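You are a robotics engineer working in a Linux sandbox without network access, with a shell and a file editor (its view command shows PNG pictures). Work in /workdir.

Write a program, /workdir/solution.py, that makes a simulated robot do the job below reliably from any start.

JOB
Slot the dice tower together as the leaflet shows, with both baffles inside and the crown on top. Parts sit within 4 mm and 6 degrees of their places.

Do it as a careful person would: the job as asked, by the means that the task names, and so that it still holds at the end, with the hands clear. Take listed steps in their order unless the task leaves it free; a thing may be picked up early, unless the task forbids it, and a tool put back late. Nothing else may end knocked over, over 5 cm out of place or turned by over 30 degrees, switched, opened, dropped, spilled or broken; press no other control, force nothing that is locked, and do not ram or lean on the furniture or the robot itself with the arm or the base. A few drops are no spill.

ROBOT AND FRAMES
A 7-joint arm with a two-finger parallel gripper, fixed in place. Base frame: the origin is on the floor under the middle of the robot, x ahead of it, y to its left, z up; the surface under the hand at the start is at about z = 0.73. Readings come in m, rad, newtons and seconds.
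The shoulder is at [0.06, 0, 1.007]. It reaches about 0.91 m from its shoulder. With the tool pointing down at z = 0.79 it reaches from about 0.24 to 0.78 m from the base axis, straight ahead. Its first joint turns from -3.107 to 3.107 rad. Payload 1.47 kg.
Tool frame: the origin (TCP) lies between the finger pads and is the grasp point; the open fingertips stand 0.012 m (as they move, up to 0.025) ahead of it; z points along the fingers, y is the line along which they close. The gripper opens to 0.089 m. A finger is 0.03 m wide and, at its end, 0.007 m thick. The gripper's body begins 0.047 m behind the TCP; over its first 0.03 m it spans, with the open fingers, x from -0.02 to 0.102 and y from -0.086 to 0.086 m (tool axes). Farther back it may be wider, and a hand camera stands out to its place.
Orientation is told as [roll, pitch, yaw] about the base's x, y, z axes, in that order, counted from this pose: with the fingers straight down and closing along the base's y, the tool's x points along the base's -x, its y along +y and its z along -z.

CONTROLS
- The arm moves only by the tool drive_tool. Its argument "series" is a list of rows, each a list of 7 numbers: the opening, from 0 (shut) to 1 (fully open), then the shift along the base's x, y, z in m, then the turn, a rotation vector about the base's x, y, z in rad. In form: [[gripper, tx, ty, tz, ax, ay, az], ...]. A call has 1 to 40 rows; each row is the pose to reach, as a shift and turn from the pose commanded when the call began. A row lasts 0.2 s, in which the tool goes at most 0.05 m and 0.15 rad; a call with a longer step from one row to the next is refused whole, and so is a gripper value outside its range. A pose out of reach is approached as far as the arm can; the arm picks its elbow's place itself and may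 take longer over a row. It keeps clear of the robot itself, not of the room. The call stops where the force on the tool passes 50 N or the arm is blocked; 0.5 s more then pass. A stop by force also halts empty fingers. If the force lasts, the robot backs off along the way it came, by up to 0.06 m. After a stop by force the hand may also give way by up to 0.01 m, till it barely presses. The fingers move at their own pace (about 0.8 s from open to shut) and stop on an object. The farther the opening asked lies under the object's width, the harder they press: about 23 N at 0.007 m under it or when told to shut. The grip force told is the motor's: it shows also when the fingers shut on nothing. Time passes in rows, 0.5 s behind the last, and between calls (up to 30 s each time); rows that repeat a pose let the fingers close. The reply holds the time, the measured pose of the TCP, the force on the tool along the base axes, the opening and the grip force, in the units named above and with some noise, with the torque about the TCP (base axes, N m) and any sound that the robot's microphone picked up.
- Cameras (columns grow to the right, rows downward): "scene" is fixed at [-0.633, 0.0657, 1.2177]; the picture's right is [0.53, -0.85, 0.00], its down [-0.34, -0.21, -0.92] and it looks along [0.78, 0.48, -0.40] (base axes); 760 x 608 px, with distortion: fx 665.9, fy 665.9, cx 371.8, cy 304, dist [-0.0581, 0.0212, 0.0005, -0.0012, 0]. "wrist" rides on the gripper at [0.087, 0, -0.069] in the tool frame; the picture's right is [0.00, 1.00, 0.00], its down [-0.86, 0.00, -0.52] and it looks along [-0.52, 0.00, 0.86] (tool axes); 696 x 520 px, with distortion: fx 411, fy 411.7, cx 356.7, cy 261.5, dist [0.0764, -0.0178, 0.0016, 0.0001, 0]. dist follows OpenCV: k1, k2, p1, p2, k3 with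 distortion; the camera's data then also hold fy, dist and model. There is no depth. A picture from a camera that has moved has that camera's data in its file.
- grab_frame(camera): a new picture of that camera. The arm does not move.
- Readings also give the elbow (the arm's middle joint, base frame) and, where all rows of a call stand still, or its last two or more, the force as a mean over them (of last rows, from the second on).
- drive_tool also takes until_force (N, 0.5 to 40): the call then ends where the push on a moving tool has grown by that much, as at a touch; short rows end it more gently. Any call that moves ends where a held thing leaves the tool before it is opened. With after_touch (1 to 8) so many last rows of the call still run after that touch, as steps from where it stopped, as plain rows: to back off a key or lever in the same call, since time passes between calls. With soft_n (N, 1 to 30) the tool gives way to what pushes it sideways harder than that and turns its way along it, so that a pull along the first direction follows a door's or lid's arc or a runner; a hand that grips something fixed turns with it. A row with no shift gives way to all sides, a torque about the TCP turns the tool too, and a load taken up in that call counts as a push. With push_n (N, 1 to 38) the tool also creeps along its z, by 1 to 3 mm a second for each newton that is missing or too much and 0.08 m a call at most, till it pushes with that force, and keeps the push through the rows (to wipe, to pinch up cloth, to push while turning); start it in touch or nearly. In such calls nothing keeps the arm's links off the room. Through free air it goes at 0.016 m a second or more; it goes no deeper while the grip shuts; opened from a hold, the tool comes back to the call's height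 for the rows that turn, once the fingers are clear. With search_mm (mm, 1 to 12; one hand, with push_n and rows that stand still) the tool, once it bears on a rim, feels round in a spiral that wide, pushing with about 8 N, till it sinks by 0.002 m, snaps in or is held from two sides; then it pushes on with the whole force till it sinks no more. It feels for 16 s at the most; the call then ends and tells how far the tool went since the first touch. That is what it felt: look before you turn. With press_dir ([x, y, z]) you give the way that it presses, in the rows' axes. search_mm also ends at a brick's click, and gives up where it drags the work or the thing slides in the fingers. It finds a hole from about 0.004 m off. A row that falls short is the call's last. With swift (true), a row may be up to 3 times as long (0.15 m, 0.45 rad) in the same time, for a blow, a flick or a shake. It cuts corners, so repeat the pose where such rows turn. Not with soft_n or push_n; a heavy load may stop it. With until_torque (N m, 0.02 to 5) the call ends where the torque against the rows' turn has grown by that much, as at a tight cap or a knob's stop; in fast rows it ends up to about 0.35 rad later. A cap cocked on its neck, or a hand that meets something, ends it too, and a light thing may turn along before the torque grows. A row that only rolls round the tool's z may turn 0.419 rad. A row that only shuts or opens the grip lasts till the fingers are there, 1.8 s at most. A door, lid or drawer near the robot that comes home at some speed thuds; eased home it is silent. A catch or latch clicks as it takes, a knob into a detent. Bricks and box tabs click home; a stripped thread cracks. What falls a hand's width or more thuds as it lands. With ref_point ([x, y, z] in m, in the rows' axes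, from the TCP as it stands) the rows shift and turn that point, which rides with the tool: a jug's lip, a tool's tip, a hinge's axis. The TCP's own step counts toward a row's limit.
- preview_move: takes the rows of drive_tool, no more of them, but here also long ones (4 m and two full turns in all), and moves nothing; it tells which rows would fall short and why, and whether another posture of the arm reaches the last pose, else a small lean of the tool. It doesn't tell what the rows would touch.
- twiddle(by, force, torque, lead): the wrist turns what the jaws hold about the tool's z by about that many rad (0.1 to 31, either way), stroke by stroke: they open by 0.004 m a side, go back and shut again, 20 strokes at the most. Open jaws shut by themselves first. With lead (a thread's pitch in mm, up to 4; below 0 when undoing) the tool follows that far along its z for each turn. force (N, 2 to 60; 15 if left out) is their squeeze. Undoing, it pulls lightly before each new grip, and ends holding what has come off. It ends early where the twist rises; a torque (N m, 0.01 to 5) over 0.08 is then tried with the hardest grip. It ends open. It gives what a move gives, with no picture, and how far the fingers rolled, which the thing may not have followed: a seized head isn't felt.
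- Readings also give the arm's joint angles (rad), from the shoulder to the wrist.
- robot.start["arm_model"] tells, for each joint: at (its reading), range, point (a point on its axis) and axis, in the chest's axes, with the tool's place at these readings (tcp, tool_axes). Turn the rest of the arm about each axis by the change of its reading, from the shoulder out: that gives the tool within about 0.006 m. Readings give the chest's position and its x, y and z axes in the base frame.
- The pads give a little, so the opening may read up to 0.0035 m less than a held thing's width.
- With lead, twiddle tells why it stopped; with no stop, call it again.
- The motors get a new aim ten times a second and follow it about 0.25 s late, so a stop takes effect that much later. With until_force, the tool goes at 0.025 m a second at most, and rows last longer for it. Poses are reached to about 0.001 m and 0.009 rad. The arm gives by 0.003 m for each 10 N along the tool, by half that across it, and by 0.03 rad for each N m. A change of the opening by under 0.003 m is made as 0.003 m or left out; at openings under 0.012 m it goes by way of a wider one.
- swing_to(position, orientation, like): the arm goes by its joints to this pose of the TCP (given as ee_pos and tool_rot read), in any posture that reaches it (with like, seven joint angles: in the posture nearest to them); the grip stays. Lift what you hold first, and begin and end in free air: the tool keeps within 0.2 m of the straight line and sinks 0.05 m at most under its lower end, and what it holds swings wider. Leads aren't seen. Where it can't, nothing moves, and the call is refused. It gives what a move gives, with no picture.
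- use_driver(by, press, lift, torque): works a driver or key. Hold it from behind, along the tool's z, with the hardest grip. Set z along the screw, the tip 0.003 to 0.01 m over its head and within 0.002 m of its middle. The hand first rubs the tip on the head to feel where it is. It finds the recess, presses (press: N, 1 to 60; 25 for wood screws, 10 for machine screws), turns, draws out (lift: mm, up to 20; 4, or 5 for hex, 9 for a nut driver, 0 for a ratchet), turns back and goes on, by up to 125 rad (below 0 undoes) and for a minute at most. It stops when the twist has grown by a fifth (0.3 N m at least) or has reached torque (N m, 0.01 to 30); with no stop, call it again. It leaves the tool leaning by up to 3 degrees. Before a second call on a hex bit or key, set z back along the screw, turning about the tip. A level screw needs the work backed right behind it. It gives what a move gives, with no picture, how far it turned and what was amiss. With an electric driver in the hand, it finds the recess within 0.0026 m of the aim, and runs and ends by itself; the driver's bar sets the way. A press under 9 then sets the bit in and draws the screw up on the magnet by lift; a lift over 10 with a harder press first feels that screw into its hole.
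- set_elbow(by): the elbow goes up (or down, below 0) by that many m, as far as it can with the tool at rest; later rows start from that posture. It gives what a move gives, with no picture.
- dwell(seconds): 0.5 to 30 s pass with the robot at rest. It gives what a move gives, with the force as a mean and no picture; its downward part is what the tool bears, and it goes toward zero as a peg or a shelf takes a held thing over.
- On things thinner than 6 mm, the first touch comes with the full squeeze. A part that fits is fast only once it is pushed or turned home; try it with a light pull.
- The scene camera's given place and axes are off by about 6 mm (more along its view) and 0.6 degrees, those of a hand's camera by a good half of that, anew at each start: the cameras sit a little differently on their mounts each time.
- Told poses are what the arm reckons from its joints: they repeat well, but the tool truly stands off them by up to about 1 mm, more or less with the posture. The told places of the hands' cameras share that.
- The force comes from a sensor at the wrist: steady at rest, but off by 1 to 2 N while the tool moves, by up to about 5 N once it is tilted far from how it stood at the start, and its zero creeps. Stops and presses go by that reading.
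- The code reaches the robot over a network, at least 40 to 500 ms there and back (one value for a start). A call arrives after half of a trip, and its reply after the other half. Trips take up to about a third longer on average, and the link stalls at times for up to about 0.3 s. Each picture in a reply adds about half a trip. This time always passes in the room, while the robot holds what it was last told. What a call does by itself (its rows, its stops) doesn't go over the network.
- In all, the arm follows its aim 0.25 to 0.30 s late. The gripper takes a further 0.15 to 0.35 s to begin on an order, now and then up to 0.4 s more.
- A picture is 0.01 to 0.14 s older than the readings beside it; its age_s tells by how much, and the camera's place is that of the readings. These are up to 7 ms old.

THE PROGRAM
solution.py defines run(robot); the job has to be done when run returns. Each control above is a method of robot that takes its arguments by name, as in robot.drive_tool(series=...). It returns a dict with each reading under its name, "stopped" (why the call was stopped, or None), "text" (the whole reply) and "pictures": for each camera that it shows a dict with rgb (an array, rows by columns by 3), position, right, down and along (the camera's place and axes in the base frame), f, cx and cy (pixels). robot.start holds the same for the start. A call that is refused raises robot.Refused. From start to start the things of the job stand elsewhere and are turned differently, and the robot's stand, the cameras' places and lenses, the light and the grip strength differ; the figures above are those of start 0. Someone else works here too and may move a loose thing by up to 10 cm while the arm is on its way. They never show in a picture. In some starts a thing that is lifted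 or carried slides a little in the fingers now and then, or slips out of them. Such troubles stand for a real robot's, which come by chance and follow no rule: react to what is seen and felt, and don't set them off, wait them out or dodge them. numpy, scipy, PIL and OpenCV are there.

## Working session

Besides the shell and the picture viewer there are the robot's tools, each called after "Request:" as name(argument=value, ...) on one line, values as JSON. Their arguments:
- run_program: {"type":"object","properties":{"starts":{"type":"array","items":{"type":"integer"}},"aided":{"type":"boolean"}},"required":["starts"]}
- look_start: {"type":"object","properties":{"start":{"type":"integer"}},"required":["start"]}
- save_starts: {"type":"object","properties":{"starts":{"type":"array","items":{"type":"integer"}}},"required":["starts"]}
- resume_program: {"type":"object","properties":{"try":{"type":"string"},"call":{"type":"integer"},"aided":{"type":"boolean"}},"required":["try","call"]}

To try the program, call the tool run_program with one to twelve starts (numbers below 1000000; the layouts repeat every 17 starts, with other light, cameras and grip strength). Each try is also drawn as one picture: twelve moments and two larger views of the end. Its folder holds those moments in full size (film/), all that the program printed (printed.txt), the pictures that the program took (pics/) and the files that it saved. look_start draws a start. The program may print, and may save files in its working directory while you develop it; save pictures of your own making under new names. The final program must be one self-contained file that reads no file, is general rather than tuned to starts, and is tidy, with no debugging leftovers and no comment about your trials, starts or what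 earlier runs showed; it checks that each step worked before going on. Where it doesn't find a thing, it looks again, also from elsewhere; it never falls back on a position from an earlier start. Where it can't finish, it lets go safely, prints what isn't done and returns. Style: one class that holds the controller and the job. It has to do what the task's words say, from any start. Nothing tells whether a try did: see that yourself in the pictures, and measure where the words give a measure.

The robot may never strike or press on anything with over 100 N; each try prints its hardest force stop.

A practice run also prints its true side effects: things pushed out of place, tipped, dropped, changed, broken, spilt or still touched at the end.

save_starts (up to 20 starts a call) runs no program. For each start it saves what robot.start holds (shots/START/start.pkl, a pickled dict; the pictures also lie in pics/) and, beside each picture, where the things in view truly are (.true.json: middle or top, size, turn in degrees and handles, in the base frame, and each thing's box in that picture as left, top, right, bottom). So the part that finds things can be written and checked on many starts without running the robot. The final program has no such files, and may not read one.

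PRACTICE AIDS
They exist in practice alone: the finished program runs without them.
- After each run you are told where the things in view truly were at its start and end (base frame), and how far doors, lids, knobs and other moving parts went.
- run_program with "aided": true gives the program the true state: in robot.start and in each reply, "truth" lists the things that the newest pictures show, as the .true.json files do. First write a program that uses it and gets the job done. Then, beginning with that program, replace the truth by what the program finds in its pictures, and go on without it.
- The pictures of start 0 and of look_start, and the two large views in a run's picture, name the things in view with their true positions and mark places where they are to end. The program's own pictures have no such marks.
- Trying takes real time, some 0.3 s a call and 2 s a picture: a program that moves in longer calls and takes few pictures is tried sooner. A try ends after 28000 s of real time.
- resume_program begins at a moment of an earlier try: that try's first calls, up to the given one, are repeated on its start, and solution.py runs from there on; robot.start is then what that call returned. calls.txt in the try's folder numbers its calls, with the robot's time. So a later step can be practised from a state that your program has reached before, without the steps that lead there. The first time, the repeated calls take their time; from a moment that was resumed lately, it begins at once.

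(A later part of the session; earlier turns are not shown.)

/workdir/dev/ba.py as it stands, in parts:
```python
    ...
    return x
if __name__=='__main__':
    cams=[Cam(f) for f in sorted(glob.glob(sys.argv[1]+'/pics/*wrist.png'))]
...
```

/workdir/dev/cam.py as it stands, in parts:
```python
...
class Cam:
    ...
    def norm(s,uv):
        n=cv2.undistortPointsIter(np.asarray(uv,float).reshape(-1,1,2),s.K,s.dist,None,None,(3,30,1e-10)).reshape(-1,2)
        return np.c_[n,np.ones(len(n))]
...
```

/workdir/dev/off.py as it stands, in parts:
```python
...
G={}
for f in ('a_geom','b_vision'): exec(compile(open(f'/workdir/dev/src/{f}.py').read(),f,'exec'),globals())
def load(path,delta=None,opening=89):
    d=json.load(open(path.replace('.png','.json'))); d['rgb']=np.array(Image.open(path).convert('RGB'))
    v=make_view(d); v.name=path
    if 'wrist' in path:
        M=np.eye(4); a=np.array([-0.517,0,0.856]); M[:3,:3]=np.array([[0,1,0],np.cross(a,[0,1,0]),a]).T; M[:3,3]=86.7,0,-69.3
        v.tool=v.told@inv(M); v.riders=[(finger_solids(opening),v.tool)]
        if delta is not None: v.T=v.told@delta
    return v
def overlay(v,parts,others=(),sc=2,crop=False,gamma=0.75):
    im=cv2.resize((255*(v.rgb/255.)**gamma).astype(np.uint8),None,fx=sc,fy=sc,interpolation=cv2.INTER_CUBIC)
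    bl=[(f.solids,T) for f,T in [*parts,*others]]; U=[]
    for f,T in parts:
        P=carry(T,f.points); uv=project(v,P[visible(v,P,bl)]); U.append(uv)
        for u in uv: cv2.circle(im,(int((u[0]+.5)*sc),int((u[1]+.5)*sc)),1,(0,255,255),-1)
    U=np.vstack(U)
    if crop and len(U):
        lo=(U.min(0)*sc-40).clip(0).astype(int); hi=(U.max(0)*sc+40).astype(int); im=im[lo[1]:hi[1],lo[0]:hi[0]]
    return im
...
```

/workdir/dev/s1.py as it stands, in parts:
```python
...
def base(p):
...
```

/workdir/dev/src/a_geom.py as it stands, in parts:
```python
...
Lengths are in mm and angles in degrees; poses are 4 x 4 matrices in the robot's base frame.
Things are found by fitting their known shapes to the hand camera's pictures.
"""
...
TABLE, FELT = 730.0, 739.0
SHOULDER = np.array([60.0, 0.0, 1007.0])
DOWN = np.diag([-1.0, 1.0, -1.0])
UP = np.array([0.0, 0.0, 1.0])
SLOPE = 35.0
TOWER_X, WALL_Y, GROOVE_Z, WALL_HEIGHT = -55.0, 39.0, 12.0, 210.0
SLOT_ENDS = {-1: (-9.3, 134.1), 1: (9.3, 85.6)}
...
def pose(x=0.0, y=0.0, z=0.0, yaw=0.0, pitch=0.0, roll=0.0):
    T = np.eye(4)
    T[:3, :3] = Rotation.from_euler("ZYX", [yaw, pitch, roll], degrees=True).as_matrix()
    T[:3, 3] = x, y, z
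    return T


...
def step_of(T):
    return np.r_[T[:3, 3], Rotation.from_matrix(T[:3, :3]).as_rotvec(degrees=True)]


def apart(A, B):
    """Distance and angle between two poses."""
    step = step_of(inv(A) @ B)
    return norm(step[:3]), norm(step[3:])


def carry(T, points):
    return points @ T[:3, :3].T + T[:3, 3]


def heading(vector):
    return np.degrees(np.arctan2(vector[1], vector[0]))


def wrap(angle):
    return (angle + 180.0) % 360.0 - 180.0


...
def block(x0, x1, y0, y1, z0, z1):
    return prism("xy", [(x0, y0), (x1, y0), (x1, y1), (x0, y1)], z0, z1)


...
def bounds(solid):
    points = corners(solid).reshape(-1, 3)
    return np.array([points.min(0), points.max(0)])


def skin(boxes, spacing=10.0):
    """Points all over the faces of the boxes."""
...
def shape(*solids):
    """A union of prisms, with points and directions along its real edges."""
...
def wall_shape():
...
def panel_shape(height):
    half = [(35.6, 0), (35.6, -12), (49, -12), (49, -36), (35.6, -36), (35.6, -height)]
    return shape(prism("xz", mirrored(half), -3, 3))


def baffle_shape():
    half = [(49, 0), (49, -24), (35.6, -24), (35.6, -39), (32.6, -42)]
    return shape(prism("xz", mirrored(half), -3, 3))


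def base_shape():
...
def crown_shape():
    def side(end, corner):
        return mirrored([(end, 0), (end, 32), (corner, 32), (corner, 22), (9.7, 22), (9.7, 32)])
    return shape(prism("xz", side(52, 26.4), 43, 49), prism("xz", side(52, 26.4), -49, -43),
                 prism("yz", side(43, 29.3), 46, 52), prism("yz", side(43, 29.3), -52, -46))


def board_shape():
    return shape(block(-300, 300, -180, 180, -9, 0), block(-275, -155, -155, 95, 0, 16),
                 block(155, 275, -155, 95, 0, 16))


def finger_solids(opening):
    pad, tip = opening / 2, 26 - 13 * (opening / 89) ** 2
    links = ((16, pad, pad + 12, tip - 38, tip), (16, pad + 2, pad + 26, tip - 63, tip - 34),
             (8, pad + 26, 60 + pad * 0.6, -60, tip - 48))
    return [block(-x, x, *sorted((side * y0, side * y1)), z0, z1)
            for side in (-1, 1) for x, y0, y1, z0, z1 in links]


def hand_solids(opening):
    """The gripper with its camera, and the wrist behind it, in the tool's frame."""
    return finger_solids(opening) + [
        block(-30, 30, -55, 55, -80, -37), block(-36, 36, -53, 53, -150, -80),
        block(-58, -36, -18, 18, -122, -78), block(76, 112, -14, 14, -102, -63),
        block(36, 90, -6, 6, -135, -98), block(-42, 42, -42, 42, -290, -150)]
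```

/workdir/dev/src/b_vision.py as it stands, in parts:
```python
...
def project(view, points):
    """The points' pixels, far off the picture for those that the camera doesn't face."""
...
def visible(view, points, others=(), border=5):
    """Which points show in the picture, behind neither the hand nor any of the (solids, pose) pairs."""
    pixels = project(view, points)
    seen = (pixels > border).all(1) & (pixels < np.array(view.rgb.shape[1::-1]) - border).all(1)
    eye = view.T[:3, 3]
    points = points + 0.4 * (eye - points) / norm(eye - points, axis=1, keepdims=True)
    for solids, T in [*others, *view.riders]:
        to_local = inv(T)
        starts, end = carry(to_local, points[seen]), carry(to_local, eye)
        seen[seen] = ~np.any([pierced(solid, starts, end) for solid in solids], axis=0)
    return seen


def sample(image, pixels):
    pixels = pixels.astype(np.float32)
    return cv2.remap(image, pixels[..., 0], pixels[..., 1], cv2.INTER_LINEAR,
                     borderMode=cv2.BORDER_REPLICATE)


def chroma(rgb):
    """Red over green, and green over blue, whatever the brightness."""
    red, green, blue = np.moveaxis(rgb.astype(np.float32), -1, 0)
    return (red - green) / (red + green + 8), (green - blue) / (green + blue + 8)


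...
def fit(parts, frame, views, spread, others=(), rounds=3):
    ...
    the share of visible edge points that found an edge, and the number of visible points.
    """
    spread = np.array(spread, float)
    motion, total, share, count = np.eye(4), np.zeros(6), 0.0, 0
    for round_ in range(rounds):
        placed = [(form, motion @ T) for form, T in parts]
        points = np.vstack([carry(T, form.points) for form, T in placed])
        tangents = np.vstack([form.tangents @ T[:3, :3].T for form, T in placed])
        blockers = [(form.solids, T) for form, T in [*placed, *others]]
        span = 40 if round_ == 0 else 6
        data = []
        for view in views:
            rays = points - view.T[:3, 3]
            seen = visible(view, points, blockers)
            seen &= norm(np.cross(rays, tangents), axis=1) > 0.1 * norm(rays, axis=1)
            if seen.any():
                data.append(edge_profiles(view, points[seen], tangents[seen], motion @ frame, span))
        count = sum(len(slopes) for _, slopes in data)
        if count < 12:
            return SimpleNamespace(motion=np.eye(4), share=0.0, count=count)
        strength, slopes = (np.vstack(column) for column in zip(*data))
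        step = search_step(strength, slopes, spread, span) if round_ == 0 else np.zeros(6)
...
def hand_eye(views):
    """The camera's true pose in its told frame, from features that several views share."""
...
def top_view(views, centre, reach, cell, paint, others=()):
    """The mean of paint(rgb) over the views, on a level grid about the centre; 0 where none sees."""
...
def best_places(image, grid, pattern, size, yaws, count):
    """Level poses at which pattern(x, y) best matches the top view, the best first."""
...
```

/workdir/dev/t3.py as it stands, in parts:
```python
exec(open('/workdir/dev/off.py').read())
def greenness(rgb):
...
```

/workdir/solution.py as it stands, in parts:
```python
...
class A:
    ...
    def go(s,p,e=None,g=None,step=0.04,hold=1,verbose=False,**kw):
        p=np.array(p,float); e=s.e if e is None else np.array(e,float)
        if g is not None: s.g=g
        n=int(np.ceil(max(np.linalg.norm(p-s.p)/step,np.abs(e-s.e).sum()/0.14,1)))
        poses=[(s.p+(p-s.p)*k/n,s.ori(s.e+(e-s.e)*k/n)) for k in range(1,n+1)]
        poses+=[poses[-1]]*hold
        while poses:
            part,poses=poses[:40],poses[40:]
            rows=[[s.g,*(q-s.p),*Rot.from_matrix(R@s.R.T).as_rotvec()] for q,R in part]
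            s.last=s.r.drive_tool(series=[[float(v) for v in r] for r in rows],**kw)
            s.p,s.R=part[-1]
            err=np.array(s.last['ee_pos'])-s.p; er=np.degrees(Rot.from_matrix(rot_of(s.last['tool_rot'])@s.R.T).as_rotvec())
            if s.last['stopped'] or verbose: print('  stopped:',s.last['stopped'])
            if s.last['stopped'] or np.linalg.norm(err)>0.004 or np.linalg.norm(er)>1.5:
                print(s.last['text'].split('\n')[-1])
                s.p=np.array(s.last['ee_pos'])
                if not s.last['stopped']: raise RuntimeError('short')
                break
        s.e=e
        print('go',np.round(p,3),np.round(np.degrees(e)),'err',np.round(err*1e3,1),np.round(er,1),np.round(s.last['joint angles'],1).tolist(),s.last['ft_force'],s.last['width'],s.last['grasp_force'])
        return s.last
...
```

```bash
cd /workdir; cat >> dev/src/b_vision.py <<'E'

def greenness(rgb):
    red, yellow = chroma(rgb)
    return np.clip((yellow - red - 0.07) / 0.04, -1, 1) * (np.abs(red + yellow) < 0.3) * (rgb.max(-1) > 20)


def rectangle(x, y, half_x, half_y):
    return (np.abs(x) < half_x) & (np.abs(y) < half_y)


def contrast(plus, minus):
    return plus / plus.sum() - minus / minus.sum()


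def board_pattern(x, y):
    felt = rectangle(x, y, 300, 180) & ~rectangle(np.abs(x) - 215, y + 30, 60, 125)
    return contrast(felt, rectangle(x, y, 330, 210) & ~felt)


def base_pattern(x, y):
    wood = rectangle(x, y, 112, 56) & ~rectangle(x - 53, y, 51, 48)
    return contrast(wood, rectangle(x, y, 128, 72) & ~wood)


def crown_pattern(x, y):
    wood = rectangle(x, y, 53, 50) & ~rectangle(x, y, 45, 42)
    return contrast(wood, rectangle(x, y, 68, 65) & ~rectangle(x, y, 58, 55) | rectangle(x, y, 36, 33))

E
cat > dev/src/c_arm.py <<'E'

# ---------------------------------------------------------------- the arm's reach and ways

def told_tool(reply):
    T = pose(*np.multiply(reply["ee_pos"], 1e3))
    T[:3, :3] = Rotation.from_euler("xyz", reply["tool_rot"]).as_matrix() @ DOWN
    return T


def pointing_down(T):
    """The tool pose whose fingers run along the pose's -z, with the camera on its -x side."""
    return T @ pose(pitch=180)


def reach_margin(tools):
    """How far the tool poses are from a stretched arm, a folded arm and the last joint's stops."""
    axis = tools[..., :3, 2]
    wrist = tools[..., :3, 3] - 246.8 * axis - SHOULDER
    along = (wrist * axis).sum(-1)
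    outward = wrist - along[..., None] * axis
    twist = np.degrees(np.arctan2((tools[..., :3, 1] * outward).sum(-1), (tools[..., :3, 0] * outward).sum(-1)))
    return np.min([648.8 - np.hypot(along, norm(outward, axis=-1) - 76),
                   norm(wrist[..., :2], axis=-1) - 215, 4 * (172 - np.abs(twist))], axis=0)


def coordinates(tool):
    """Place, heading and lean of the tool; a straight line between two never overturns the wrist."""
    lean = np.cross(-UP, tool[:3, 2])
    lean *= np.degrees(np.arccos(np.clip(-tool[2, 2], -1, 1))) / (norm(lean) + 1e-12)
    camera = heading(Rotation.from_rotvec(-lean, degrees=True).apply(tool[:3, 0]))
    outward = heading(tool[:3, 3] - 246.8 * tool[:3, 2] - SHOULDER)
    return np.r_[tool[:3, 3], outward + wrap(camera - outward), lean[:2]]


def tools_at(places):
    """The inverse of coordinates, for many."""
    zero = np.zeros(len(places))
    turn = Rotation.from_rotvec(np.c_[places[:, 4:], zero], degrees=True) * Rotation.from_rotvec(
        np.c_[zero, zero, places[:, 3] - 180], degrees=True)
    tools = np.tile(np.eye(4), (len(places), 1, 1))
    tools[:, :3, :3], tools[:, :3, 3] = turn.as_matrix() @ DOWN, places[:, :3]
    return tools


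def between(a, b, shift, turn, eased=False):
    """Tool poses from coordinates a (left out) to b, in steps of at most shift and turn."""
    steps = max(norm(b[:3] - a[:3]) / shift, (abs(b[3] - a[3]) + norm(b[4:] - a[4:])) / turn)
    count = int(steps * 1.5 + 2 if eased else steps + 1)
    share = np.arange(1, count + 1) / count
    return tools_at(a + np.outer(share * share * (3 - 2 * share) if eased else share, b - a))


def box_distance(points, box):
    excess = np.maximum(box[0] - points, points - box[1])
    return norm(excess.clip(0), axis=-1) + excess.max(-1).clip(None, 0)


def clearance(tools, points, obstacles, limit=40.0):
    """For each tool pose, how near the points that ride with it come to the table or the obstacles."""
    world = (points @ tools[:, :3, :3].transpose(0, 2, 1) + tools[:, None, :3, 3]).astype(np.float32)
    nearest = np.minimum(world[..., 2].min(1) - TABLE, limit)
    for form, T in obstacles:
        hull = carry(T, np.array(list(itertools.product(*form.hull.T))))
        near = ((world > hull.min(0) - limit) & (world < hull.max(0) + limit)).all(-1)
        if near.any():
            local = carry(inv(T), world[near])
            distance = np.min([box_distance(local, box) for box in form.boxes], axis=0)
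            np.minimum.at(nearest, np.nonzero(near)[0], distance)
    return nearest


def find_way(start, goal, points, obstacles, margin, seed=0):
    """Corners of a short way that stays in reach and keeps the margin, or None."""
    random = np.random.default_rng(seed)
    ends = np.array([coordinates(start), coordinates(goal)])
    end_tools = np.array([start, goal])
    end_room = clearance(end_tools, points, obstacles) - 1.5
    least_reach = min(8.0, reach_margin(end_tools).min() - 2)
    nodes = list(ends)
    for end, tool in zip(ends, end_tools):
        for way in (UP, -tool[:3, 2]):
            nodes += [end + np.r_[way * distance, 0, 0, 0] for distance in (25, 60, 110, 170, 240)]
    for _ in range(200):
        along, turned = np.clip(random.uniform(-0.2, 1.2, 2), 0, 1)
        node = ends[0] + (ends[1] - ends[0]) * np.repeat([along, turned], 3)
        nodes.append(node + np.r_[random.normal(0, 60, 2), random.uniform(0, 220), 0, 0, 0])
    nodes = np.array(nodes)

    def free(tools):
        from_ends = norm(tools[:, None, :3, 3] - ends[:, :3], axis=2)
        needed = np.minimum(margin, (end_room + 0.2 * (from_ends - 25).clip(0)).min(1))
        return (reach_margin(tools) > least_reach) & (clearance(tools, points, obstacles) > needed)

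    if free(between(*ends, 10, 4)).all():
        return ends
    nodes = np.vstack([ends, nodes[2:][free(tools_at(nodes[2:]))]])
    cost = norm((nodes[:, None] - nodes) * [1, 1, 1, 1.5, 3, 3], axis=2) + 40
    checked = set()
    for _ in range(400):
        previous = dijkstra(cost, indices=1, return_predecessors=True)[1]
        route = [0]
        while route[-1] > 1 or len(route) == 1:
            route.append(previous[route[-1]])
        if route[-1] < 0:
            return None
        for i, j in zip(route, route[1:]):
            if (i, j) not in checked and not free(between(nodes[i], nodes[j], 10, 4)).all():
                cost[i, j] = cost[j, i] = 0
                break
            checked.add((i, j))
        else:
            return nodes[route]
    return None

E
cat > dev/src/d_job.py <<'E'

# ---------------------------------------------------------------- the job

class Setback(Exception):
    """A step didn't work; the job looks at how things stand and goes on from there."""


class DiceTower:
    def __init__(self, robot):
        self.robot = robot
        self.reply = robot.start
        self.opening = 89.0
        self.held, self.grip = None, None
        self.mount = inv(self.tool) @ make_view(robot.start["pictures"]["wrist"]).told
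        self.mount_error = np.eye(4)
        self.rack_colour = (0.0, 0.0)
        self.tower = None
        self.unknown = [(shape(block(-1500, 1500, -1500, 1500, 0, 270)), pose(z=TABLE))]
        self.leaflet = shape(block(-330, 330, 220, 450, 0, 130), block(-330, 330, 260, 450, 0, 260))
        self.board = self.thing("board", "board", board_shape())
        self.base = self.thing("base", "base", base_shape())
        top = GROOVE_Z + WALL_HEIGHT
        walls = [self.thing(f"{name} side wall", "wall", wall_shape(), home=pose(215 * side, 80, 210),
                            stages=(62, 26), lift=30) for name, side in (("left", -1), ("right", 1))]
        baffles = [self.thing(f"{name} baffle", "baffle", baffle_shape(), home=pose(215 * side, -102, 42, 90),
                              seat=pose(TOWER_X + SLOT_ENDS[side][0], 0, GROOVE_Z + SLOT_ENDS[side][1],
                                        pitch=side * (90 - SLOPE)) @ pose(z=24, yaw=90),
                              stages=(78, 54), lift=30) for name, side in (("upper", -1), ("lower", 1))]
        panels = [self.thing(f"{name} end panel", "panel", panel_shape(height),
                             home=pose(215 * side, 10, height, 90), seat=pose(TOWER_X + 35 * side, 0, top, 90),
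                             stages=(height + 12, 44), lift=30)
                  for name, side, height in (("blue", -1, 187), ("red", 1, 135))]
        self.crown = self.thing("crown", "crown", crown_shape(), seat=pose(TOWER_X, 0, top - 12),
                                stages=(34, 20), lift=45)
        self.walls, self.plates = walls, walls + baffles + panels
        self.parts = self.plates + [self.crown]

    @staticmethod
    def thing(name, kind, form, **more):
        return SimpleNamespace(name=name, kind=kind, shape=form, T=None, placed=False, **more)

    @property
    def tool(self):
        return told_tool(self.reply)

    def scenery(self, *without):
        """Shape and pose of everything that is known to stand about."""
        if self.board.T is None:
            return self.unknown
        things = [t for t in (self.board, self.base, *self.parts)
                  if t.T is not None and not any(t is other for other in (self.held, *without))]
        return [(t.shape, t.T) for t in things] + [(self.leaflet, self.board.T)]

    def outline(self, opening=None, load=None, grip=None):
        """Points on the hand and on what it holds, in the tool's frame."""
        if opening is None:
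            opening, load, grip = self.reply["width"] * 1e3, self.held, self.grip
        points = skin([bounds(solid) for solid in hand_solids(opening)], 11)
        return points if load is None else np.vstack([points, carry(grip, skin(load.shape.boxes, 11))])

    # ---- moving

    def rows(self, tools):
        now = self.tool
        turns = Rotation.from_matrix(tools[:, :3, :3] @ now[:3, :3].T).as_rotvec()
        return np.c_[np.full(len(tools), self.opening / 89), (tools[:, :3, 3] - now[:3, 3]) / 1e3, turns].tolist()

    def drive(self, tools, **limits):
        """Runs through the tool poses; tells whether it came to the last."""
        for part in np.array_split(tools, -(-len(tools) // 40)):
            self.reply = self.robot.drive_tool(series=self.rows(part), **limits)
            self.check_load()
            distance, angle = apart(self.tool, part[-1])
            if self.reply["stopped"] or distance > 4 or angle > 2:
                return False
        return True

    def check_load(self):
        if self.held is not None and self.reply["width"] < 0.002:
            lost, self.held = self.held, None
            raise Setback(f"the {lost.name} slipped out of the fingers")

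    def glide(self, goal, speed=60.0, **limits):
        """A straight move at about that many mm a second."""
        tools = between(coordinates(self.tool), coordinates(goal), speed / 5, 4, eased=not limits)
        return self.drive(np.array([*tools, goal]), **limits)

    def travel(self, goal):
        """Goes to the tool pose by a way that keeps the hand and its load clear of everything."""
        if abs(self.reply["joint angles"][2]) > 0.7:
            self.reply = self.robot.set_elbow(by=0.3)
        for attempt, margin in enumerate((22, 16, 12, 8)):
            way = find_way(self.tool, goal, self.outline(), self.scenery(), margin, attempt)
            if way is None:
                continue
            shift, turn = (45, 8) if self.held is None else (30, 6)
            tools = np.vstack([between(a, b, shift, turn, eased=True) for a, b in zip(way, way[1:])])
            if self.drive(np.array([*tools, goal])):
                return
        raise Setback("the arm found no way to a pose")

    def set_opening(self, opening):
        self.opening = opening
        self.drive(np.array([self.tool] * 3))

    # ---- looking

    def snap(self):
        view = make_view(self.robot.grab_frame(camera="wrist")["pictures"]["wrist"])
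        view.T, view.tool = view.told @ self.mount_error, view.told @ inv(self.mount)
        view.riders = [(finger_solids(self.reply["width"] * 1e3), view.tool)]
        if self.held is not None:
            view.riders.append((self.held.shape.solids, view.tool @ self.grip))
        return view

    def look(self, point, distance, bearing, elevation):
        """A picture of the point from about that side; bearing 0 is the robot's side."""
        toward = heading(SHOULDER - point) + bearing
        now, choices = coordinates(self.tool), []
        for aside, higher, farther in itertools.product((0, -15, 15, -35, 35), (0, 10, 22), (0, 50, 110)):
            sight = pose(*point, toward + aside, -min(elevation + higher, 89)) @ pose(distance + farther, pitch=-90)
            for roll in range(0, 360, 15):
                tool = sight @ pose(yaw=roll) @ inv(self.mount)
                place = coordinates(tool)
                cost = (norm(place[4:]) + 0.08 * abs(place[3] - now[3]) + abs(aside) + 1.5 * higher + farther / 4)
                if reach_margin(tool) > 30 and norm(place[4:]) < 50:
                    choices.append((cost, tool))
        outline, scenery = self.outline(), self.scenery()
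        for _, tool in sorted(choices, key=lambda choice: choice[0]):
            if clearance(tool[None], outline, scenery)[0] > 28:
                self.travel(tool)
                return self.snap()
        raise Setback("there is no place to look from")

    def refit(self, things, views, spread, frame=None, least=0.5):
        """Fits the things, as one, to the views; they keep their poses unless they are seen well."""
        result = fit([(t.shape, t.T) for t in things], things[0].T if frame is None else frame, views, spread,
                     self.scenery(*things))
        result.good = result.share > least and result.count > 40
        if result.good:
            for t in things:
                t.T = result.motion @ t.T
        return result

    def survey(self):
        """Finds the board, calibrates the hand's camera over it and finds everything on it."""
        self.set_opening(89)
        views = [make_view(picture) for picture in self.robot.start["pictures"].values()]
        centre = self.rough_board(views)
        views = [self.look(centre, *where) for where in (
            (480, 100, 72), (500, 0, 85), (420, 45, 58), (420, -45, 58), (480, -100, 72))]
        self.mount_error, _ = hand_eye(views)
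        for view in views:
            view.T = view.told @ self.mount_error
        outward = heading(centre - SHOULDER) - 90
        image, grid = top_view(views, centre, 520, 5, greenness)
        self.board.T = best_places(image, grid, board_pattern, 400, outward + np.arange(-88, 90, 2), 1)[0][1]
        if not self.refit([self.board], views, (6, 6, 1, 0.05, 0.05, 1.5), least=0.35).good:
            raise Setback("the board wasn't found")
        for plate in self.plates:
            plate.T = self.board.T @ plate.home
        self.refit([self.board, *self.plates], views, (2, 2, 1, 0.05, 0.05, 0.4))
        racks = carry(self.board.T, np.array([[[x, y, 16] for x in (-175, 175) for y in range(-140, 60, 10)]]))
        colours = np.vstack([sample(view.rgb, project(view, racks))[0][visible(view, racks[0], self.scenery())]
                             for view in views])
        self.rack_colour = chroma(np.median(colours, axis=0))
        for thing in (self.base, self.crown):
            self.find(thing, views)

    def rough_board(self, views):
        image, grid = top_view(views, np.r_[SHOULDER[:2], FELT], 1000, 10, lambda rgb: greenness(rgb).clip(0))
        return best_places(image, grid, lambda x, y: rectangle(x, y, 300, 180), 360, range(0, 180, 15), 1)[0][1][:3, 3]

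    def brownness(self, rgb):
        red = chroma(rgb)[0] - self.rack_colour[0]
        return np.clip((red - 0.02) / 0.05, -1, 1) * (red < 0.3)

    def find(self, thing, views):
        """Searches the views for the base or the crown, anywhere on and about the board."""
        pattern, level, turns, spread = ((base_pattern, 30, 360, (4, 4, 0.5, 0.05, 0.05, 2.5)) if thing is self.base
                                         else (crown_pattern, 20, 90, (3, 3, 3, 4, 4, 3)))
        others = self.scenery(thing)
        image, grid = top_view(views, self.board.T[:3, 3] + UP * level, 420, 3, self.brownness,
                               [(form.solids, T) for form, T in others])
        results = []
        for score, T in best_places(image, grid, pattern, 150, range(0, turns, 4), 3):
            for turn in ((0,) if thing is self.base else (0, 90)):
                guess = T @ pose(z=-level, yaw=turn)
                for _ in range(2):
                    result = fit([(thing.shape, guess)], guess, views, spread, others)
                    guess = result.motion @ guess
                results.append((result.share * (score > 0.25) * (result.count > 100), guess))
        share, T = max(results, key=lambda result: result[0])
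        if share < 0.45:
            raise Setback(f"the {thing.name} wasn't found")
        thing.T = T

    def inspect_tower(self):
        """Measures the base and what stands in it; returns the views."""
        placed = [part for part in self.parts if part.placed]
        point = carry(self.base.T, np.array([TOWER_X, 0, 135] if placed else [-25, 0, 30]))
        views = [self.look(point, 290 if placed else 270, bearing, 48) for bearing in (-40, 40)]
        if not self.refit([self.base], views, (3, 3, 0.7, 0.1, 0.1, 1.5), least=0.45).good:
            raise Setback("the base isn't where it was")
        self.tower = self.base.T
        for part in placed:
            part.T = self.base.T @ part.seat
        for part in placed:
            seen = self.refit([part], views, (1.5, 1.5, 3, 0.7, 0.7, 0.7), least=0.4)
            distance, angle = apart(self.base.T @ part.seat, part.T)
            part.placed = not seen.good or (distance < 4 and angle < 4)
        self.measure_walls(views)
        return views

    def measure_walls(self, views):
        if all(wall.placed for wall in self.walls):
            foot = self.base.T @ pose(TOWER_X, 0, GROOVE_Z)
            walls = [(wall.shape, self.base.T @ wall.seat) for wall in self.walls]
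            result = fit(walls, foot, views, (0.7, 0.5, 0.7, 0.6, 0.4, 0.3), self.scenery(*self.walls))
            self.tower = result.motion @ self.base.T

    # ---- choosing grips and the place to build

    def grips(self, thing):
        """Ways to hold the thing: (cost, the tool's pose in the thing's frame)."""
        if thing.kind == "base":
            return [(abs(lean), pointing_down(pose(-58, 0, 52, turn, lean)))
                    for turn in (0, 180) for lean in (0, 12, -12)]
        if thing.kind == "crown":
            return [(abs(lean), pointing_down(pose(yaw=side) @ pose(0, 49 if side % 180 else 46, 38 + abs(lean) / 4,
                                                                   turn, lean)))
                    for side in (0, 90, 180, 270) for turn in (0, 180) for lean in (0, 10, -10)]
        if thing.kind == "baffle":
            return [(0, pointing_down(pose(0, 0, 3, turn))) for turn in (0, 180)]
        return [(abs(lean) * (1 if lean > 0 else 2), pointing_down(pose(yaw=turn) @ pose(-lean / 4, 0, abs(lean) / 5 - 10, pitch=lean)))
                for turn in (0, 180) for lean in (0, 8, 16, 24, 32, -8)]

    def seats(self, part, tower):
        turns = (0, 180) if part.kind != "wall" else (0,)
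        return [tower @ part.seat @ pose(yaw=turn) for turn in turns]

    def ease(self, tools, opening, obstacles):
        """The lesser of the room about the hand and the reach to spare, up to 25."""
        tools = np.array(tools)
        reach = reach_margin(tools).min()
        return reach if reach < 0 else min(25, reach, clearance(tools, self.outline(opening), obstacles).min())

    def choose_grip(self, thing, goals, stages, lift):
        """The grip and the goal pose that are easiest at the thing's place and at the goal."""
        here = self.scenery(thing, self.board)
        there = self.scenery(thing, *[part for part in self.parts if part.placed], self.base)
        if thing.kind == "wall":
            there = self.scenery(thing)
        choices = []
        for cost, grasp in self.grips(thing):
            taking = self.ease([thing.T @ pose(z=up) @ grasp for up in (0, lift + 15)], self.gape(thing), here)
            for goal in goals:
                setting = self.ease([goal @ pose(z=up) @ grasp for up in (0, *stages)], self.gape(thing), there)
                choices.append((min(taking, setting), cost, grasp, goal))
        ease, _, grasp, goal = max(choices, key=lambda choice: choice[0] - 0.25 * choice[1])
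        if ease < 3:
            raise Setback(f"the {thing.name} can't be taken and set within reach")
        return grasp, goal

    @staticmethod
    def gape(thing):
        return 86 if thing.kind == "base" else 24

    def building_ease(self, T):
        """How easily the hand gets at the baffles' slots and the tower's top with the base there."""
        racked = [(part.shape, part.T) for part in self.plates if part.kind == "panel" and not part.placed]
        racked.append((self.leaflet, self.board.T))
        eases = []
        for part in self.parts:
            if not part.placed and part.kind != "wall":
                grasps = [grasp for cost, grasp in self.grips(part) if cost in (0, 16)]
                stages = (0, 40, 80) if part.kind == "baffle" else (part.stages[0] + 10,)
                ways = [np.array([T @ part.seat @ pose(z=up) @ grasp for up in stages]) for grasp in grasps]
                tools = max(ways, key=lambda way: reach_margin(way).min())
                eases.append(self.ease(tools, 24, racked) if part.kind == "baffle" else reach_margin(tools).min())
        return min(eases)

    def site_base(self):
        """Moves the base to where the tower can be built, unless it stands at such a place."""
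        if self.building_ease(self.base.T) > 12:
            return
        footprint, obstacles = skin([[(-112, -56, 10), (112, 56, 34)]]), self.scenery(self.base)
        racks = shape(*self.board.shape.solids[1:])
        obstacles = [(racks if form is self.board.shape else form, T) for form, T in obstacles]
        sites = []
        for x, y, turn, skew in itertools.product(range(-30, 31, 15), range(-110, 71, 15), (0, 180), (0, -14, 14)):
            T = self.board.T @ pose(x, y, 0, turn + skew)
            room = clearance((pose(z=50) @ T)[None], footprint, [(form, pose(z=50) @ P) for form, P in obstacles])[0]
            if room > 10:
                distance, angle = apart(self.base.T, T)
                crown = norm((T @ self.crown.seat)[:2, 3] - self.crown.T[:2, 3])
                merit = min(self.building_ease(T), 20) + min(room, 20) / 3 + min(crown, 160) / 15
                sites.append((merit - distance / 25 - angle / 30, T))
        if not sites:
            raise Setback("there is no room for the base")
        grasp, site = self.choose_grip(self.base, [max(sites, key=lambda site: site[0])[1]], (50,), 50)
        self.take(self.base, grasp, 50)
        self.travel(pose(z=50) @ site @ inv(self.grip))
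        self.measure_load(self.snap())
        self.glide(pose(z=12) @ site @ inv(self.grip), 25, until_force=8)
        self.glide(pose(z=-0.5) @ site @ inv(self.grip), 8, until_force=8)
        self.let_go(60)

    # ---- taking and setting

    def take(self, thing, grasp, lift):
        self.set_opening(self.gape(thing))
        self.travel(thing.T @ grasp @ pose(z=-55))
        spread = (2, 2, 1, 1.5, 1.5, 1.5) if thing is self.crown else (1, 1.5, 0.5, 0.5, 0.1, 0.7)
        if not self.refit([thing], [self.snap()], spread, least=0.4).good:
            raise Setback(f"the {thing.name} isn't where it was")
        self.glide(thing.T @ grasp @ pose(z=-42))
        if not self.glide(thing.T @ grasp, 25, until_force=5):
            self.glide(thing.T @ grasp @ pose(z=-55))
            raise Setback(f"the fingers met something on their way to the {thing.name}")
        self.set_opening(0)
        if abs(self.reply["width"] * 1e3 - (65 if thing is self.base else 6)) > 3.8:
            self.set_opening(self.gape(thing))
            self.glide(thing.T @ grasp @ pose(z=-55))
            raise Setback(f"the fingers didn't get the {thing.name}")
        self.held, self.grip, thing.placed = thing, inv(grasp), False
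        self.glide(self.tool @ self.grip @ pose(z=lift) @ grasp, 30)
        self.measure_load(self.snap())

    def measure_load(self, view):
        """Measures how the held thing sits in the fingers; it may have slid between them."""
        load, T = self.held, view.tool @ self.grip
        alone = SimpleNamespace(**{**vars(view), "riders": view.riders[:1]})
        frame = view.tool @ pose(z=12)
        result = fit([(load.shape, T)], frame, [alone], (3, 0.5, 4, 0.7, 2, 0.5))
        if result.share > 0.45:
            self.grip = inv(view.tool) @ result.motion @ T
        view.riders = [view.riders[0], (load.shape.solids, view.tool @ self.grip)]

    def let_go(self, distance):
        thing, self.held = self.held, None
        thing.T = self.tool @ self.grip
        self.set_opening(self.gape(thing))
        back = thing.T[:3, 2] * distance
        self.glide(pose(*back) @ self.tool, 40)

    def align(self, part, goal_in_tower, stage):
        """Looks at the held part and the tower together and lines the part up over its seat."""
        view = self.snap()
        self.measure_load(view)
        standing = [self.base] if part.kind == "wall" else [p for p in self.plates if p.placed]
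        seen = self.refit(standing, [view], (1.2, 1.2, 0.6, 0.1, 0.1, 0.4), self.tower @ part.seat, 0.4)
        if seen.good:
            self.tower = seen.motion @ self.tower
        elif stage == part.stages[0]:
            raise Setback("the tower isn't where it was")
        self.glide(self.tower @ goal_in_tower @ pose(z=stage) @ inv(self.grip), 20)

    def set_part(self, part):
        if part.kind == "wall":
            taken = [np.sign(wall.seat[1, 3]) for wall in self.walls if wall.placed]
            far = np.sign((self.base.T[:3, 3] - SHOULDER) @ self.base.T[:3, 1])
            part.seat = pose(TOWER_X, WALL_Y * (-taken[0] if taken else far), GROOVE_Z + WALL_HEIGHT)
        grasp, goal = self.choose_grip(part, self.seats(part, self.tower), part.stages, part.lift)
        seat = inv(self.tower) @ goal
        self.take(part, grasp, part.lift)
        self.travel(goal @ pose(z=part.stages[0] + 8) @ inv(self.grip))
        for stage, following in zip(part.stages, (*part.stages[1:], 0)):
            self.align(part, seat, stage)
            aim = self.tower @ seat @ pose(z=following) @ inv(self.grip)
            if stage > 100:
                self.glide(aim @ self.grip @ pose(z=stage - following - 25) @ inv(self.grip), 6, until_force=3)
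                self.glide(aim @ self.grip @ pose(z=stage - following - 55) @ inv(self.grip), 6, until_force=3)
            arrived = self.glide(aim, 6 if following == 0 or stage < 100 else 15, until_force=3)
            if not arrived and apart(self.tool, aim)[0] > 6:
                raise RuntimeError(f"the {part.name} stuck {apart(self.tool, aim)[0]}")
        part.seat = seat
        self.let_go(60 if part.kind == "baffle" else 45)
        part.placed = True

    def build(self):
        self.survey()
        self.site_base()
        for part in self.parts:
            self.inspect_tower()
            self.set_part(part)
        self.inspect_tower()


def run(robot):
    DiceTower(robot).build()
E
cat > dev/src/z_dev.py <<'E'


# ================= development trailer =================
import time as _time, pickle as _pickle, traceback as _tb
_S = dict(n=0, fits=[], t0=_time.process_time())
def _show(T): return np.round(np.r_[T[:3,3],Rotation.from_matrix(T[:3,:3]).as_euler('ZYX',degrees=True)],1).tolist()
class _Bot:
    def __init__(s, r): s.r=r; s.start=r.start; s.Refused=r.Refused
    def __getattr__(s, k):
        f=getattr(s.r,k)
        def g(**kw):
            _S['n']+=1
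            r=f(**kw)
            if k=='grab_frame':
                for p in r['pictures'].values(): p['n']=_S['n']
                if r.get('truth') and _S.get('truth',True):
                    t=r['truth']; t=t['things'] if isinstance(t,dict) else t
                    print('   truth',[(x['name'][:9],[round(c*1e3) for c in x['centre']],x.get('yaw'),x.get('tilt')) for x in t if 'felt' not in x['name']])
            elif k=='drive_tool':
                extra=[l for l in r['text'].split('\n') if ':' not in l[:16] or 'reach' in l]
                print(f"  #{_S['n']} t{r['clock']:.0f} rows {len(kw['series'])} {kw.get('until_force','')} pos {np.round(np.array(r['ee_pos'])*1e3,1).tolist()} F {r['ft_force']} M {r['wrist_torque']} w {r['width']*1e3:.1f} J {np.round(r['joint angles'],1).tolist()}", ' '.join(extra)[:150])
            else: print(f"  #{_S['n']} {k} {r['text'][-300:] if k=='preview_move' else r.get('joint angles')}")
            return r
        return g
_make_view=make_view
def make_view(p):
    v=_make_view(p); v.n=p.get('n',0); return v
_fit=fit
def fit(parts,frame,views,spread,others=(),**kw):
    r=_fit(parts,frame,views,spread,others,**kw)
    who=_tb.extract_stack()[-3].name if _tb.extract_stack()[-2].name=='refit' else _tb.extract_stack()[-2].name
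    names=[_S['names'].get(id(f),'?') for f,_ in parts]
    print(f"    fit{len(_S['fits'])} {who} {names} v{[v.n for v in views]} share {r.share:.2f} n {r.count} step {np.round(step_of(inv(frame)@r.motion@frame),2).tolist()}")
    _S['fits'].append(dict(parts=[(_S['names'].get(id(f)),T) for f,T in parts],others=[(_S['names'].get(id(f)),T) for f,T in others],frame=frame,spread=spread,motion=r.motion,kw=kw,
        views=[dict(n=v.n,T=v.T,tool=v.tool,riders=v.riders) for v in views]))
    return r
def _wrap(name,after=None):
    f=getattr(DiceTower,name)
    def g(self,*a,**k):
        print(f"> {name}",[x.name for x in a if hasattr(x,'kind')],f"cpu {_time.process_time()-_S['t0']:.0f}")
        r=f(self,*a,**k)
        if after: after(self,r,a)
        return r
    setattr(DiceTower,name,g)
def _state(s,r=None,a=None):
    for t in (s.board,s.base,*s.parts):
        if t.T is not None and (t.placed or t.kind in('board','base','crown')): print('     ',t.name,_show(t.T),np.round(step_of(inv(s.base.T@t.seat)@t.T),1).tolist() if t.placed else '')
for _n in ('survey','inspect_tower'): _wrap(_n,_state)
_wrap('choose_grip',lambda s,r,a:print('     grasp',np.round(coordinates(r[0])).tolist(),'goal',_show(r[1])))
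for _n in ('site_base','take','set_part','let_go','align'): _wrap(_n)
_drive=DiceTower.drive
def _d(self,tools,**k):
    r=_drive(self,tools,**k); e=step_of(inv(tools[-1])@self.tool)
    if k or not r or norm(e[:3])>1.2: print('     arrived' if r else '     NOT ARRIVED',np.round(e,2).tolist())
    return r
DiceTower.drive=_d
def run(robot):
    job=DiceTower(_Bot(robot))
    _S['names']={id(t.shape):t.name for t in (job.board,job.base,*job.parts)}; _S['names'][id(job.leaflet)]='leaflet'
    try: getattr(job,'main',job.build)()
    except Exception:
        _tb.print_exc(file=__import__('sys').stdout)
        job.robot.grab_frame(camera='wrist'); job.robot.grab_frame(camera='scene')
    finally:
        _pickle.dump(dict(fits=_S['fits'],mount=job.mount,err=job.mount_error),open('fits.pkl','wb'))
E
cat > dev/mk.sh <<'E'
#!/bin/bash
cd /workdir/dev/src
if [ "$1" = final ]; then cat a_geom.py b_vision.py c_arm.py d_job.py > /workdir/solution.py
else cat a_geom.py b_vision.py c_arm.py d_job.py z_dev.py $1 > /workdir/solution.py; fi
python3 -m py_compile /workdir/solution.py && rm -rf /workdir/__pycache__
E
chmod +x dev/mk.sh; dev/mk.sh; cat runs/005_start11/calls.txt | head
```

```text
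1 1.0 s drive_tool
2 2.4 s drive_tool
3 3.4 s drive_tool
4 3.5 s grab_frame
5 6.5 s drive_tool
6 7.5 s drive_tool
7 7.6 s grab_frame
8 10.7 s drive_tool
9 11.7 s drive_tool
10 11.7 s grab_frame
```

```bash
cd /workdir; cat > dev/lay.py <<'E'
import json,numpy as np
def layout(n):
    th={}
    for c in('scene','wrist'):
        for t in json.load(open(f'/workdir/shots/{n}/pics/000_{c}.true.json'))['things']: th[t['name']]=t
    return th
if __name__=='__main__':
    for n in range(17):
        th=layout(n); print(n,[(k[:12],[round(c*1e3) for c in t['centre']],t['yaw'],t['tilt']) for k,t in th.items() if k.split()[-1] in('board','base','crown','panel')])
E
python3 dev/lay.py
cat > dev/mock.py <<'E'
import sys,pickle,time; sys.path.insert(0,'/workdir/dev')
for f in ('a_geom','b_vision','c_arm','d_job'): exec(compile(open(f'/workdir/dev/src/{f}.py').read(),f,'exec'),globals())
from lay import layout
class Bot:
    def __init__(s,n):
        s.start=pickle.load(open(f'/workdir/shots/{n}/start.pkl','rb')); s.T=told_tool(s.start); s.w=.089; s.rows=0; s.calls=0; s.minreach=99; s.pics=0; s.job=None
        s.M=inv(s.T)@make_view(s.start['pictures']['wrist']).told
    def rep(s): return {'ee_pos':s.T[:3,3]/1e3,'tool_rot':Rotation.from_matrix(s.T[:3,:3]@DOWN).as_euler('xyz'),'width':s.w,'stopped':None,'joint angles':[0]*7,'ft_force':[0,0,0],'wrist_torque':[0,0,0],'text':''}
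    def drive_tool(s,series,**k):
        S=np.array(series); assert len(S)<=40; s.rows+=len(S); s.calls+=1
        P=np.vstack([np.zeros(7),S]); assert norm(np.diff(P[:,1:4],axis=0),axis=1).max()<=.05
        R=Rotation.from_rotvec(P[:,4:]); assert (R[1:]*R[:-1].inv()).magnitude().max()<=.15,(R[1:]*R[:-1].inv()).magnitude().max()
        T=s.T.copy(); T[:3,3]+=S[-1,1:4]*1e3; T[:3,:3]=R[-1].as_matrix()@T[:3,:3]; s.T=T; s.minreach=min(s.minreach,reach_margin(T))
        s.w=S[-1,0]*.089 if S[-1,0]>0 else (.065 if s.w>.06 else .006)
        return s.rep()
    def grab_frame(s,camera):
        s.pics+=1; C=s.T@s.M; p=dict(s.start['pictures']['wrist']); p.update(position=C[:3,3]/1e3,right=C[:3,0],down=C[:3,1],along=C[:3,2]); return {'pictures':{'wrist':p}}
def fit(parts,*a,**k): return SimpleNamespace(motion=np.eye(4),share=1,count=500)
def hand_eye(v): return np.eye(4),1000
def truth(n):
    th=layout(n); P=lambda t,z=739:pose(t['centre'][0]*1e3,t['centre'][1]*1e3,z,t['yaw'])
    B=P(th['green felt board']) if 'green felt board' in th else (P(th['red end panel'])@pose(-215,-10) if 'red end panel' in th else P(th['blue end panel'])@pose(215,-10))
    return B,(P(th['dice tower base']) if 'dice tower base' in th else B@pose(0,55)),(P(th['tower crown']) if 'tower crown' in th else B@pose(0,-110,0,20))
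def go(n,verbose=False,B=None):
    B,Tb,Tc=B or truth(n); bot=Bot(n); job=DiceTower(bot); global best_places
    job.rough_board=lambda v:B[:3,3]; best_places=lambda *a:[(1,B)]
    def find(t,v): t.T=Tb if t is job.base else Tc
    job.find=find; cg=job.choose_grip; G=[]
    def choose(t,*a):
        r=cg(t,*a); G.append(round(np.degrees(np.arccos(-r[0][2,2])))); return r
    job.choose_grip=choose; t=time.time()
    try: getattr(job,'main',job.build)(); res='ok'
    except Setback as e:
        res=str(e)+' '+str([p.name for p in job.parts if p.placed][-1:])
        if verbose: raise
    f=lambda T:np.round([*(inv(B)@T)[:2,3],heading((inv(B)@T)[:3,0])]).astype(int).tolist()
    print(n,res,'base',f(Tb),'->',f(job.base.T),'crown',f(Tc),'ease %.0f'%job.building_ease(job.base.T) if res!='ok' else '','leans',G,'rows',bot.rows,'calls',bot.calls,'pics',bot.pics,'reach %.0f cpu %.0f'%(bot.minreach,time.time()-t),flush=True)
if __name__=='__main__':
    for n in (map(int,sys.argv[1:]) if sys.argv[1:] else range(17)): go(n,len(sys.argv)==2)
E
OMP_NUM_THREADS=1 timeout 550 python3 dev/mock.py
```

```text
0 [('dice tower b', [-13, 594, 772], 89.0, 0), ('blue end pan', [-186, 550, 832], 0.0, 0), ('red end pane', [244, 551, 806], 0.0, 0), ('tower crown', [110, 357, 755], -122.0, 7), ('green felt b', [29, 540, 742], 0.0, 0)]
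1 [('dice tower b', [65, 645, 772], 0.0, 0), ('blue end pan', [-150, 599, 832], 0.0, 0), ('red end pane', [280, 601, 806], 0.0, 0), ('tower crown', [2, 420, 755], -117.0, 0), ('green felt b', [65, 590, 742], 0.0, 0)]
2 [('dice tower b', [8, 650, 772], 0.0, 0), ('blue end pan', [-207, 605, 832], 0.0, 0), ('red end pane', [223, 605, 806], 0.0, 0), ('tower crown', [73, 420, 755], 24.0, 0), ('green felt b', [8, 595, 742], 0.0, 0)]
3 [('dice tower b', [63, 535, 772], 0.0, 0), ('blue end pan', [-152, 492, 832], 0.0, 0), ('red end pane', [278, 488, 806], 0.0, 0), ('tower crown', [48, 340, 755], 9.0, 0), ('green felt b', [63, 480, 742], 0.0, 0)]
4 [('dice tower b', [76, 615, 772], -176.0, 0), ('blue end pan', [-99, 504, 832], 4.0, 0), ('red end pane', [331, 531, 806], 4.0, 0), ('tower crown', [209, 399, 755], 106.0, 0)]
5 [('dice tower b', [57, 637, 772], 0.0, 0), ('blue end pan', [-158, 591, 832], 0.0, 0), ('red end pane', [272, 594, 806], 0.0, 0), ('tower crown', [19, 482, 755], 86.0, 0)]
6 [('dice tower b', [53, 621, 772], 166.0, 0), ('blue end pan', [-143, 546, 832], 0.0, 0), ('red end pane', [287, 549, 806], 0.0, 0), ('tower crown', [146, 355, 755], 134.0, 7), ('green felt b', [72, 537, 742], 0.0, 0)]
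7 [('dice tower b', [76, 615, 772], 0.0, 0), ('blue end pan', [-139, 572, 832], 0.0, 0), ('red end pane', [291, 568, 806], 0.0, 0), ('tower crown', [121, 473, 755], -42.0, 0), ('green felt b', [76, 560, 742], 0.0, 0)]
8 [('dice tower b', [83, 525, 772], 107.0, 0), ('blue end pan', [-157, 505, 832], 0.0, 0), ('red end pane', [273, 505, 806], 0.0, 0), ('tower crown', [63, 323, 755], 19.0, 0), ('green felt b', [58, 495, 742], 0.0, 0)]
9 [('dice tower b', [109, 551, 772], 1.0, 0), ('blue end pan', [-105, 501, 832], 1.0, 0), ('red end pane', [325, 512, 806], 1.0, 0), ('tower crown', [189, 377, 755], 166.0, 0), ('green felt b', [110, 496, 742], 1.0, 0)]
10 [('dice tower b', [430, 489, 772], -45.0, 0), ('blue end pan', [246, 610, 832], -45.0, 0), ('red end pane', [550, 305, 806], -45.0, 0), ('tower crown', [288, 290, 754], -145.0, 8), ('green felt b', [391, 450, 742], -45.0, 0)]
11 [('dice tower b', [120, 534, 772], -2.0, 0), ('blue end pan', [-96, 498, 832], -2.0, 0), ('red end pane', [333, 480, 806], -2.0, 0), ('tower crown', [104, 319, 755], 100.0, 0), ('green felt b', [118, 479, 742], -2.0, 0)]
12 [('dice tower b', [31, 626, 772], -3.0, 0), ('blue end pan', [-186, 591, 832], -3.0, 0), ('red end pane', [244, 571, 806], -3.0, 0), ('tower crown', [-1, 437, 755], 138.0, 0), ('green felt b', [28, 571, 742], -3.0, 0)]
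13 [('dice tower b', [8, 650, 772], 0.0, 0), ('blue end pan', [-207, 605, 832], 0.0, 0), ('red end pane', [223, 605, 806], 0.0, 0), ('tower crown', [11, 456, 755], 26.0, 0)]
14 [('dice tower b', [78, 551, 772], 8.0, 0), ('blue end pan', [-132, 499, 832], -5.0, 0), ('red end pane', [296, 458, 806], -5.0, 0), ('tower crown', [125, 382, 755], -180.0, 0), ('green felt b', [81, 469, 742], -5.0, 0)]
15 [('dice tower b', [50, 501, 772], -168.0, 0), ('blue end pan', [-159, 469, 832], -1.0, 0), ('red end pane', [271, 461, 806], -1.0, 0), ('tower crown', [114, 326, 755], 49.0, 0), ('green felt b', [56, 455, 742], -1.0, 0)]
16 [('dice tower b', [13, 531, 772], 0.0, 0), ('blue end pan', [-202, 485, 832], 0.0, 0), ('red end pane', [228, 486, 806], 0.0, 0), ('tower crown', [-33, 395, 755], -96.0, 0), ('green felt b', [13, 476, 742], 0.0, 0)]Traceback (most recent call last):
  File "/workdir/dev/mock.py", line 39, in <module>
    for n in (map(int,sys.argv[1:]) if sys.argv[1:] else range(17)): go(n,len(sys.argv)==2)
                                                                     ~~^^^^^^^^^^^^^^^^^^^^
  File "/workdir/dev/mock.py", line 32, in go
    try: getattr(job,'main',job.build)(); res='ok'
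         ~~~~~~~~~~~~~~~~~~~~~~~~~~~~~^^
  File "d_job", line 382, in build
  File "d_job", line 164, in survey
  File "b_vision", line 46, in visible
TypeError: 'types.SimpleNamespace' object is not iterable
```

```bash
cd /workdir; python3 - <<'E'
def sub(f,*pairs):
    s=open(f).read()
    for a,b in pairs:
        assert a in s,(f,a); s=s.replace(a,b)
    open(f,'w').write(s)
sub('dev/src/b_vision.py',("any of the (solids, pose) pairs","any of the (shape, pose) pairs"),
 ("for solids, T in [*others, *view.riders]:","for form, T in [*others, *view.riders]:"),
 ("for solid in solids], axis=0)\n    return seen","for solid in form.solids], axis=0)\n    return seen"),
 ("        blockers = [(form.solids, T) for form, T in [*placed, *others]]\n",""),
 ("visible(view, points, blockers)","visible(view, points, [*placed, *others])"))
sub('dev/src/d_job.py',('[(finger_solids(self.reply["width"] * 1e3), view.tool)]','[(shape(*finger_solids(self.reply["width"] * 1e3)), view.tool)]'),
 ("(self.held.shape.solids, view.tool","(self.held.shape, view.tool"),("(load.shape.solids, view.tool","(load.shape, view.tool"),
 (""" self.brownness,
                               [(form.solids, T) for form, T in others])"""," self.brownness, others)"))
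sub('dev/off.py',("finger_solids(opening),v.tool","shape(*finger_solids(opening)),v.tool"),("bl=[(f.solids,T) for f,T in [*parts,*others]]","bl=[*parts,*others]"))
E
cat > dev/sub.py <<'E'
def sub(f,*pairs):
    f='/workdir/dev/src/'+f; s=open(f).read()
    for a,b in pairs:
        assert s.count(a)>=1,(f,a); s=s.replace(a,b)
    open(f,'w').write(s)
E
export OMP_NUM_THREADS=1 OPENBLAS_NUM_THREADS=1; (timeout 560 python3 dev/mock.py 0 1 2 3 4 5 6 7 8 > /tmp/m1 2>&1 &  timeout 560 python3 dev/mock.py 9 10 11 12 13 14 15 16 > /tmp/m2 2>&1; wait); cat /tmp/m1 /tmp/m2
```

```text
0 the left side wall can't be taken and set within reach [] base [-42, 54, 89] -> [0, 25, 166] crown [81, -183, -122] ease 20 leans [0] rows 320 calls 21 pics 10 reach 55 cpu 3
1 the left side wall can't be taken and set within reach [] base [0, 55, 0] -> [0, -5, 166] crown [-63, -170, -117] ease 20 leans [0] rows 359 calls 22 pics 10 reach 31 cpu 3
2 the left side wall can't be taken and set within reach [] base [0, 55, 0] -> [0, -50, 14] crown [65, -175, 24] ease 24 leans [0] rows 354 calls 22 pics 10 reach 52 cpu 2
3 the left side wall can't be taken and set within reach [] base [0, 55, 0] -> [0, 55, 166] crown [-15, -140, 9] ease 21 leans [0] rows 359 calls 22 pics 10 reach 67 cpu 3
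4 the left side wall can't be taken and set within reach [] base [-34, 112, -180] -> [0, 70, 166] crown [84, -113, 102] ease 25 leans [0] rows 358 calls 22 pics 10 reach 45 cpu 3
5 the left side wall can't be taken and set within reach [] base [0, 53, 0] -> [-15, 25, 180] crown [-38, -102, 86] ease 13 leans [0] rows 361 calls 22 pics 10 reach 35 cpu 2
6 the left side wall can't be taken and set within reach [] base [-19, 84, 166] -> [0, 55, 166] crown [74, -182, 134] ease 21 leans [0] rows 355 calls 22 pics 10 reach 59 cpu 3
7 the left side wall can't be taken and set within reach [] base [0, 55, 0] -> [15, 70, 0] crown [45, -87, -42] ease 3 leans [0] rows 351 calls 22 pics 10 reach 41 cpu 2
8 the left side wall can't be taken and set within reach [] base [25, 30, 107] -> [0, 25, 166] crown [5, -172, 19] ease 20 leans [0] rows 379 calls 23 pics 10 reach 55 cpu 2
9 the left side wall can't be taken and set within reach [] base [0, 55, 0] -> [0, 55, 166] crown [77, -120, 165] ease 21 leans [0] rows 358 calls 22 pics 10 reach 53 cpu 3
10 the left side wall can't be taken and set within reach [] base [0, 55, 0] -> [0, -50, 14] crown [40, -186, -100] ease 24 leans [0] rows 361 calls 23 pics 10 reach 42 cpu 3
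11 the left side wall can't be taken and set within reach [] base [0, 55, 0] -> [0, 55, 166] crown [-8, -160, 102] ease 21 leans [0] rows 358 calls 22 pics 10 reach 65 cpu 3
12 the left side wall can't be taken and set within reach [] base [0, 55, 0] -> [0, 55, 180] crown [-22, -135, 141] ease 22 leans [0] rows 362 calls 22 pics 10 reach 32 cpu 3
13 the left side wall can't be taken and set within reach [] base [0, 55, 0] -> [0, 25, 180] crown [3, -139, 26] ease 22 leans [0] rows 362 calls 22 pics 10 reach 52 cpu 2
14 the left side wall can't be taken and set within reach [] base [-10, 81, 13] -> [0, 70, 180] crown [51, -83, -175] ease 22 leans [0] rows 357 calls 22 pics 10 reach 75 cpu 4
15 the left side wall can't be taken and set within reach [] base [-7, 46, -167] -> [-7, 46, -167] crown [60, -128, 50] ease 16 leans [] rows 208 calls 10 pics 7 reach 85 cpu 1
16 the left side wall can't be taken and set within reach [] base [0, 55, 0] -> [0, 55, 166] crown [-46, -81, -96] ease 21 leans [0] rows 360 calls 22 pics 10 reach 68 cpu 3
```

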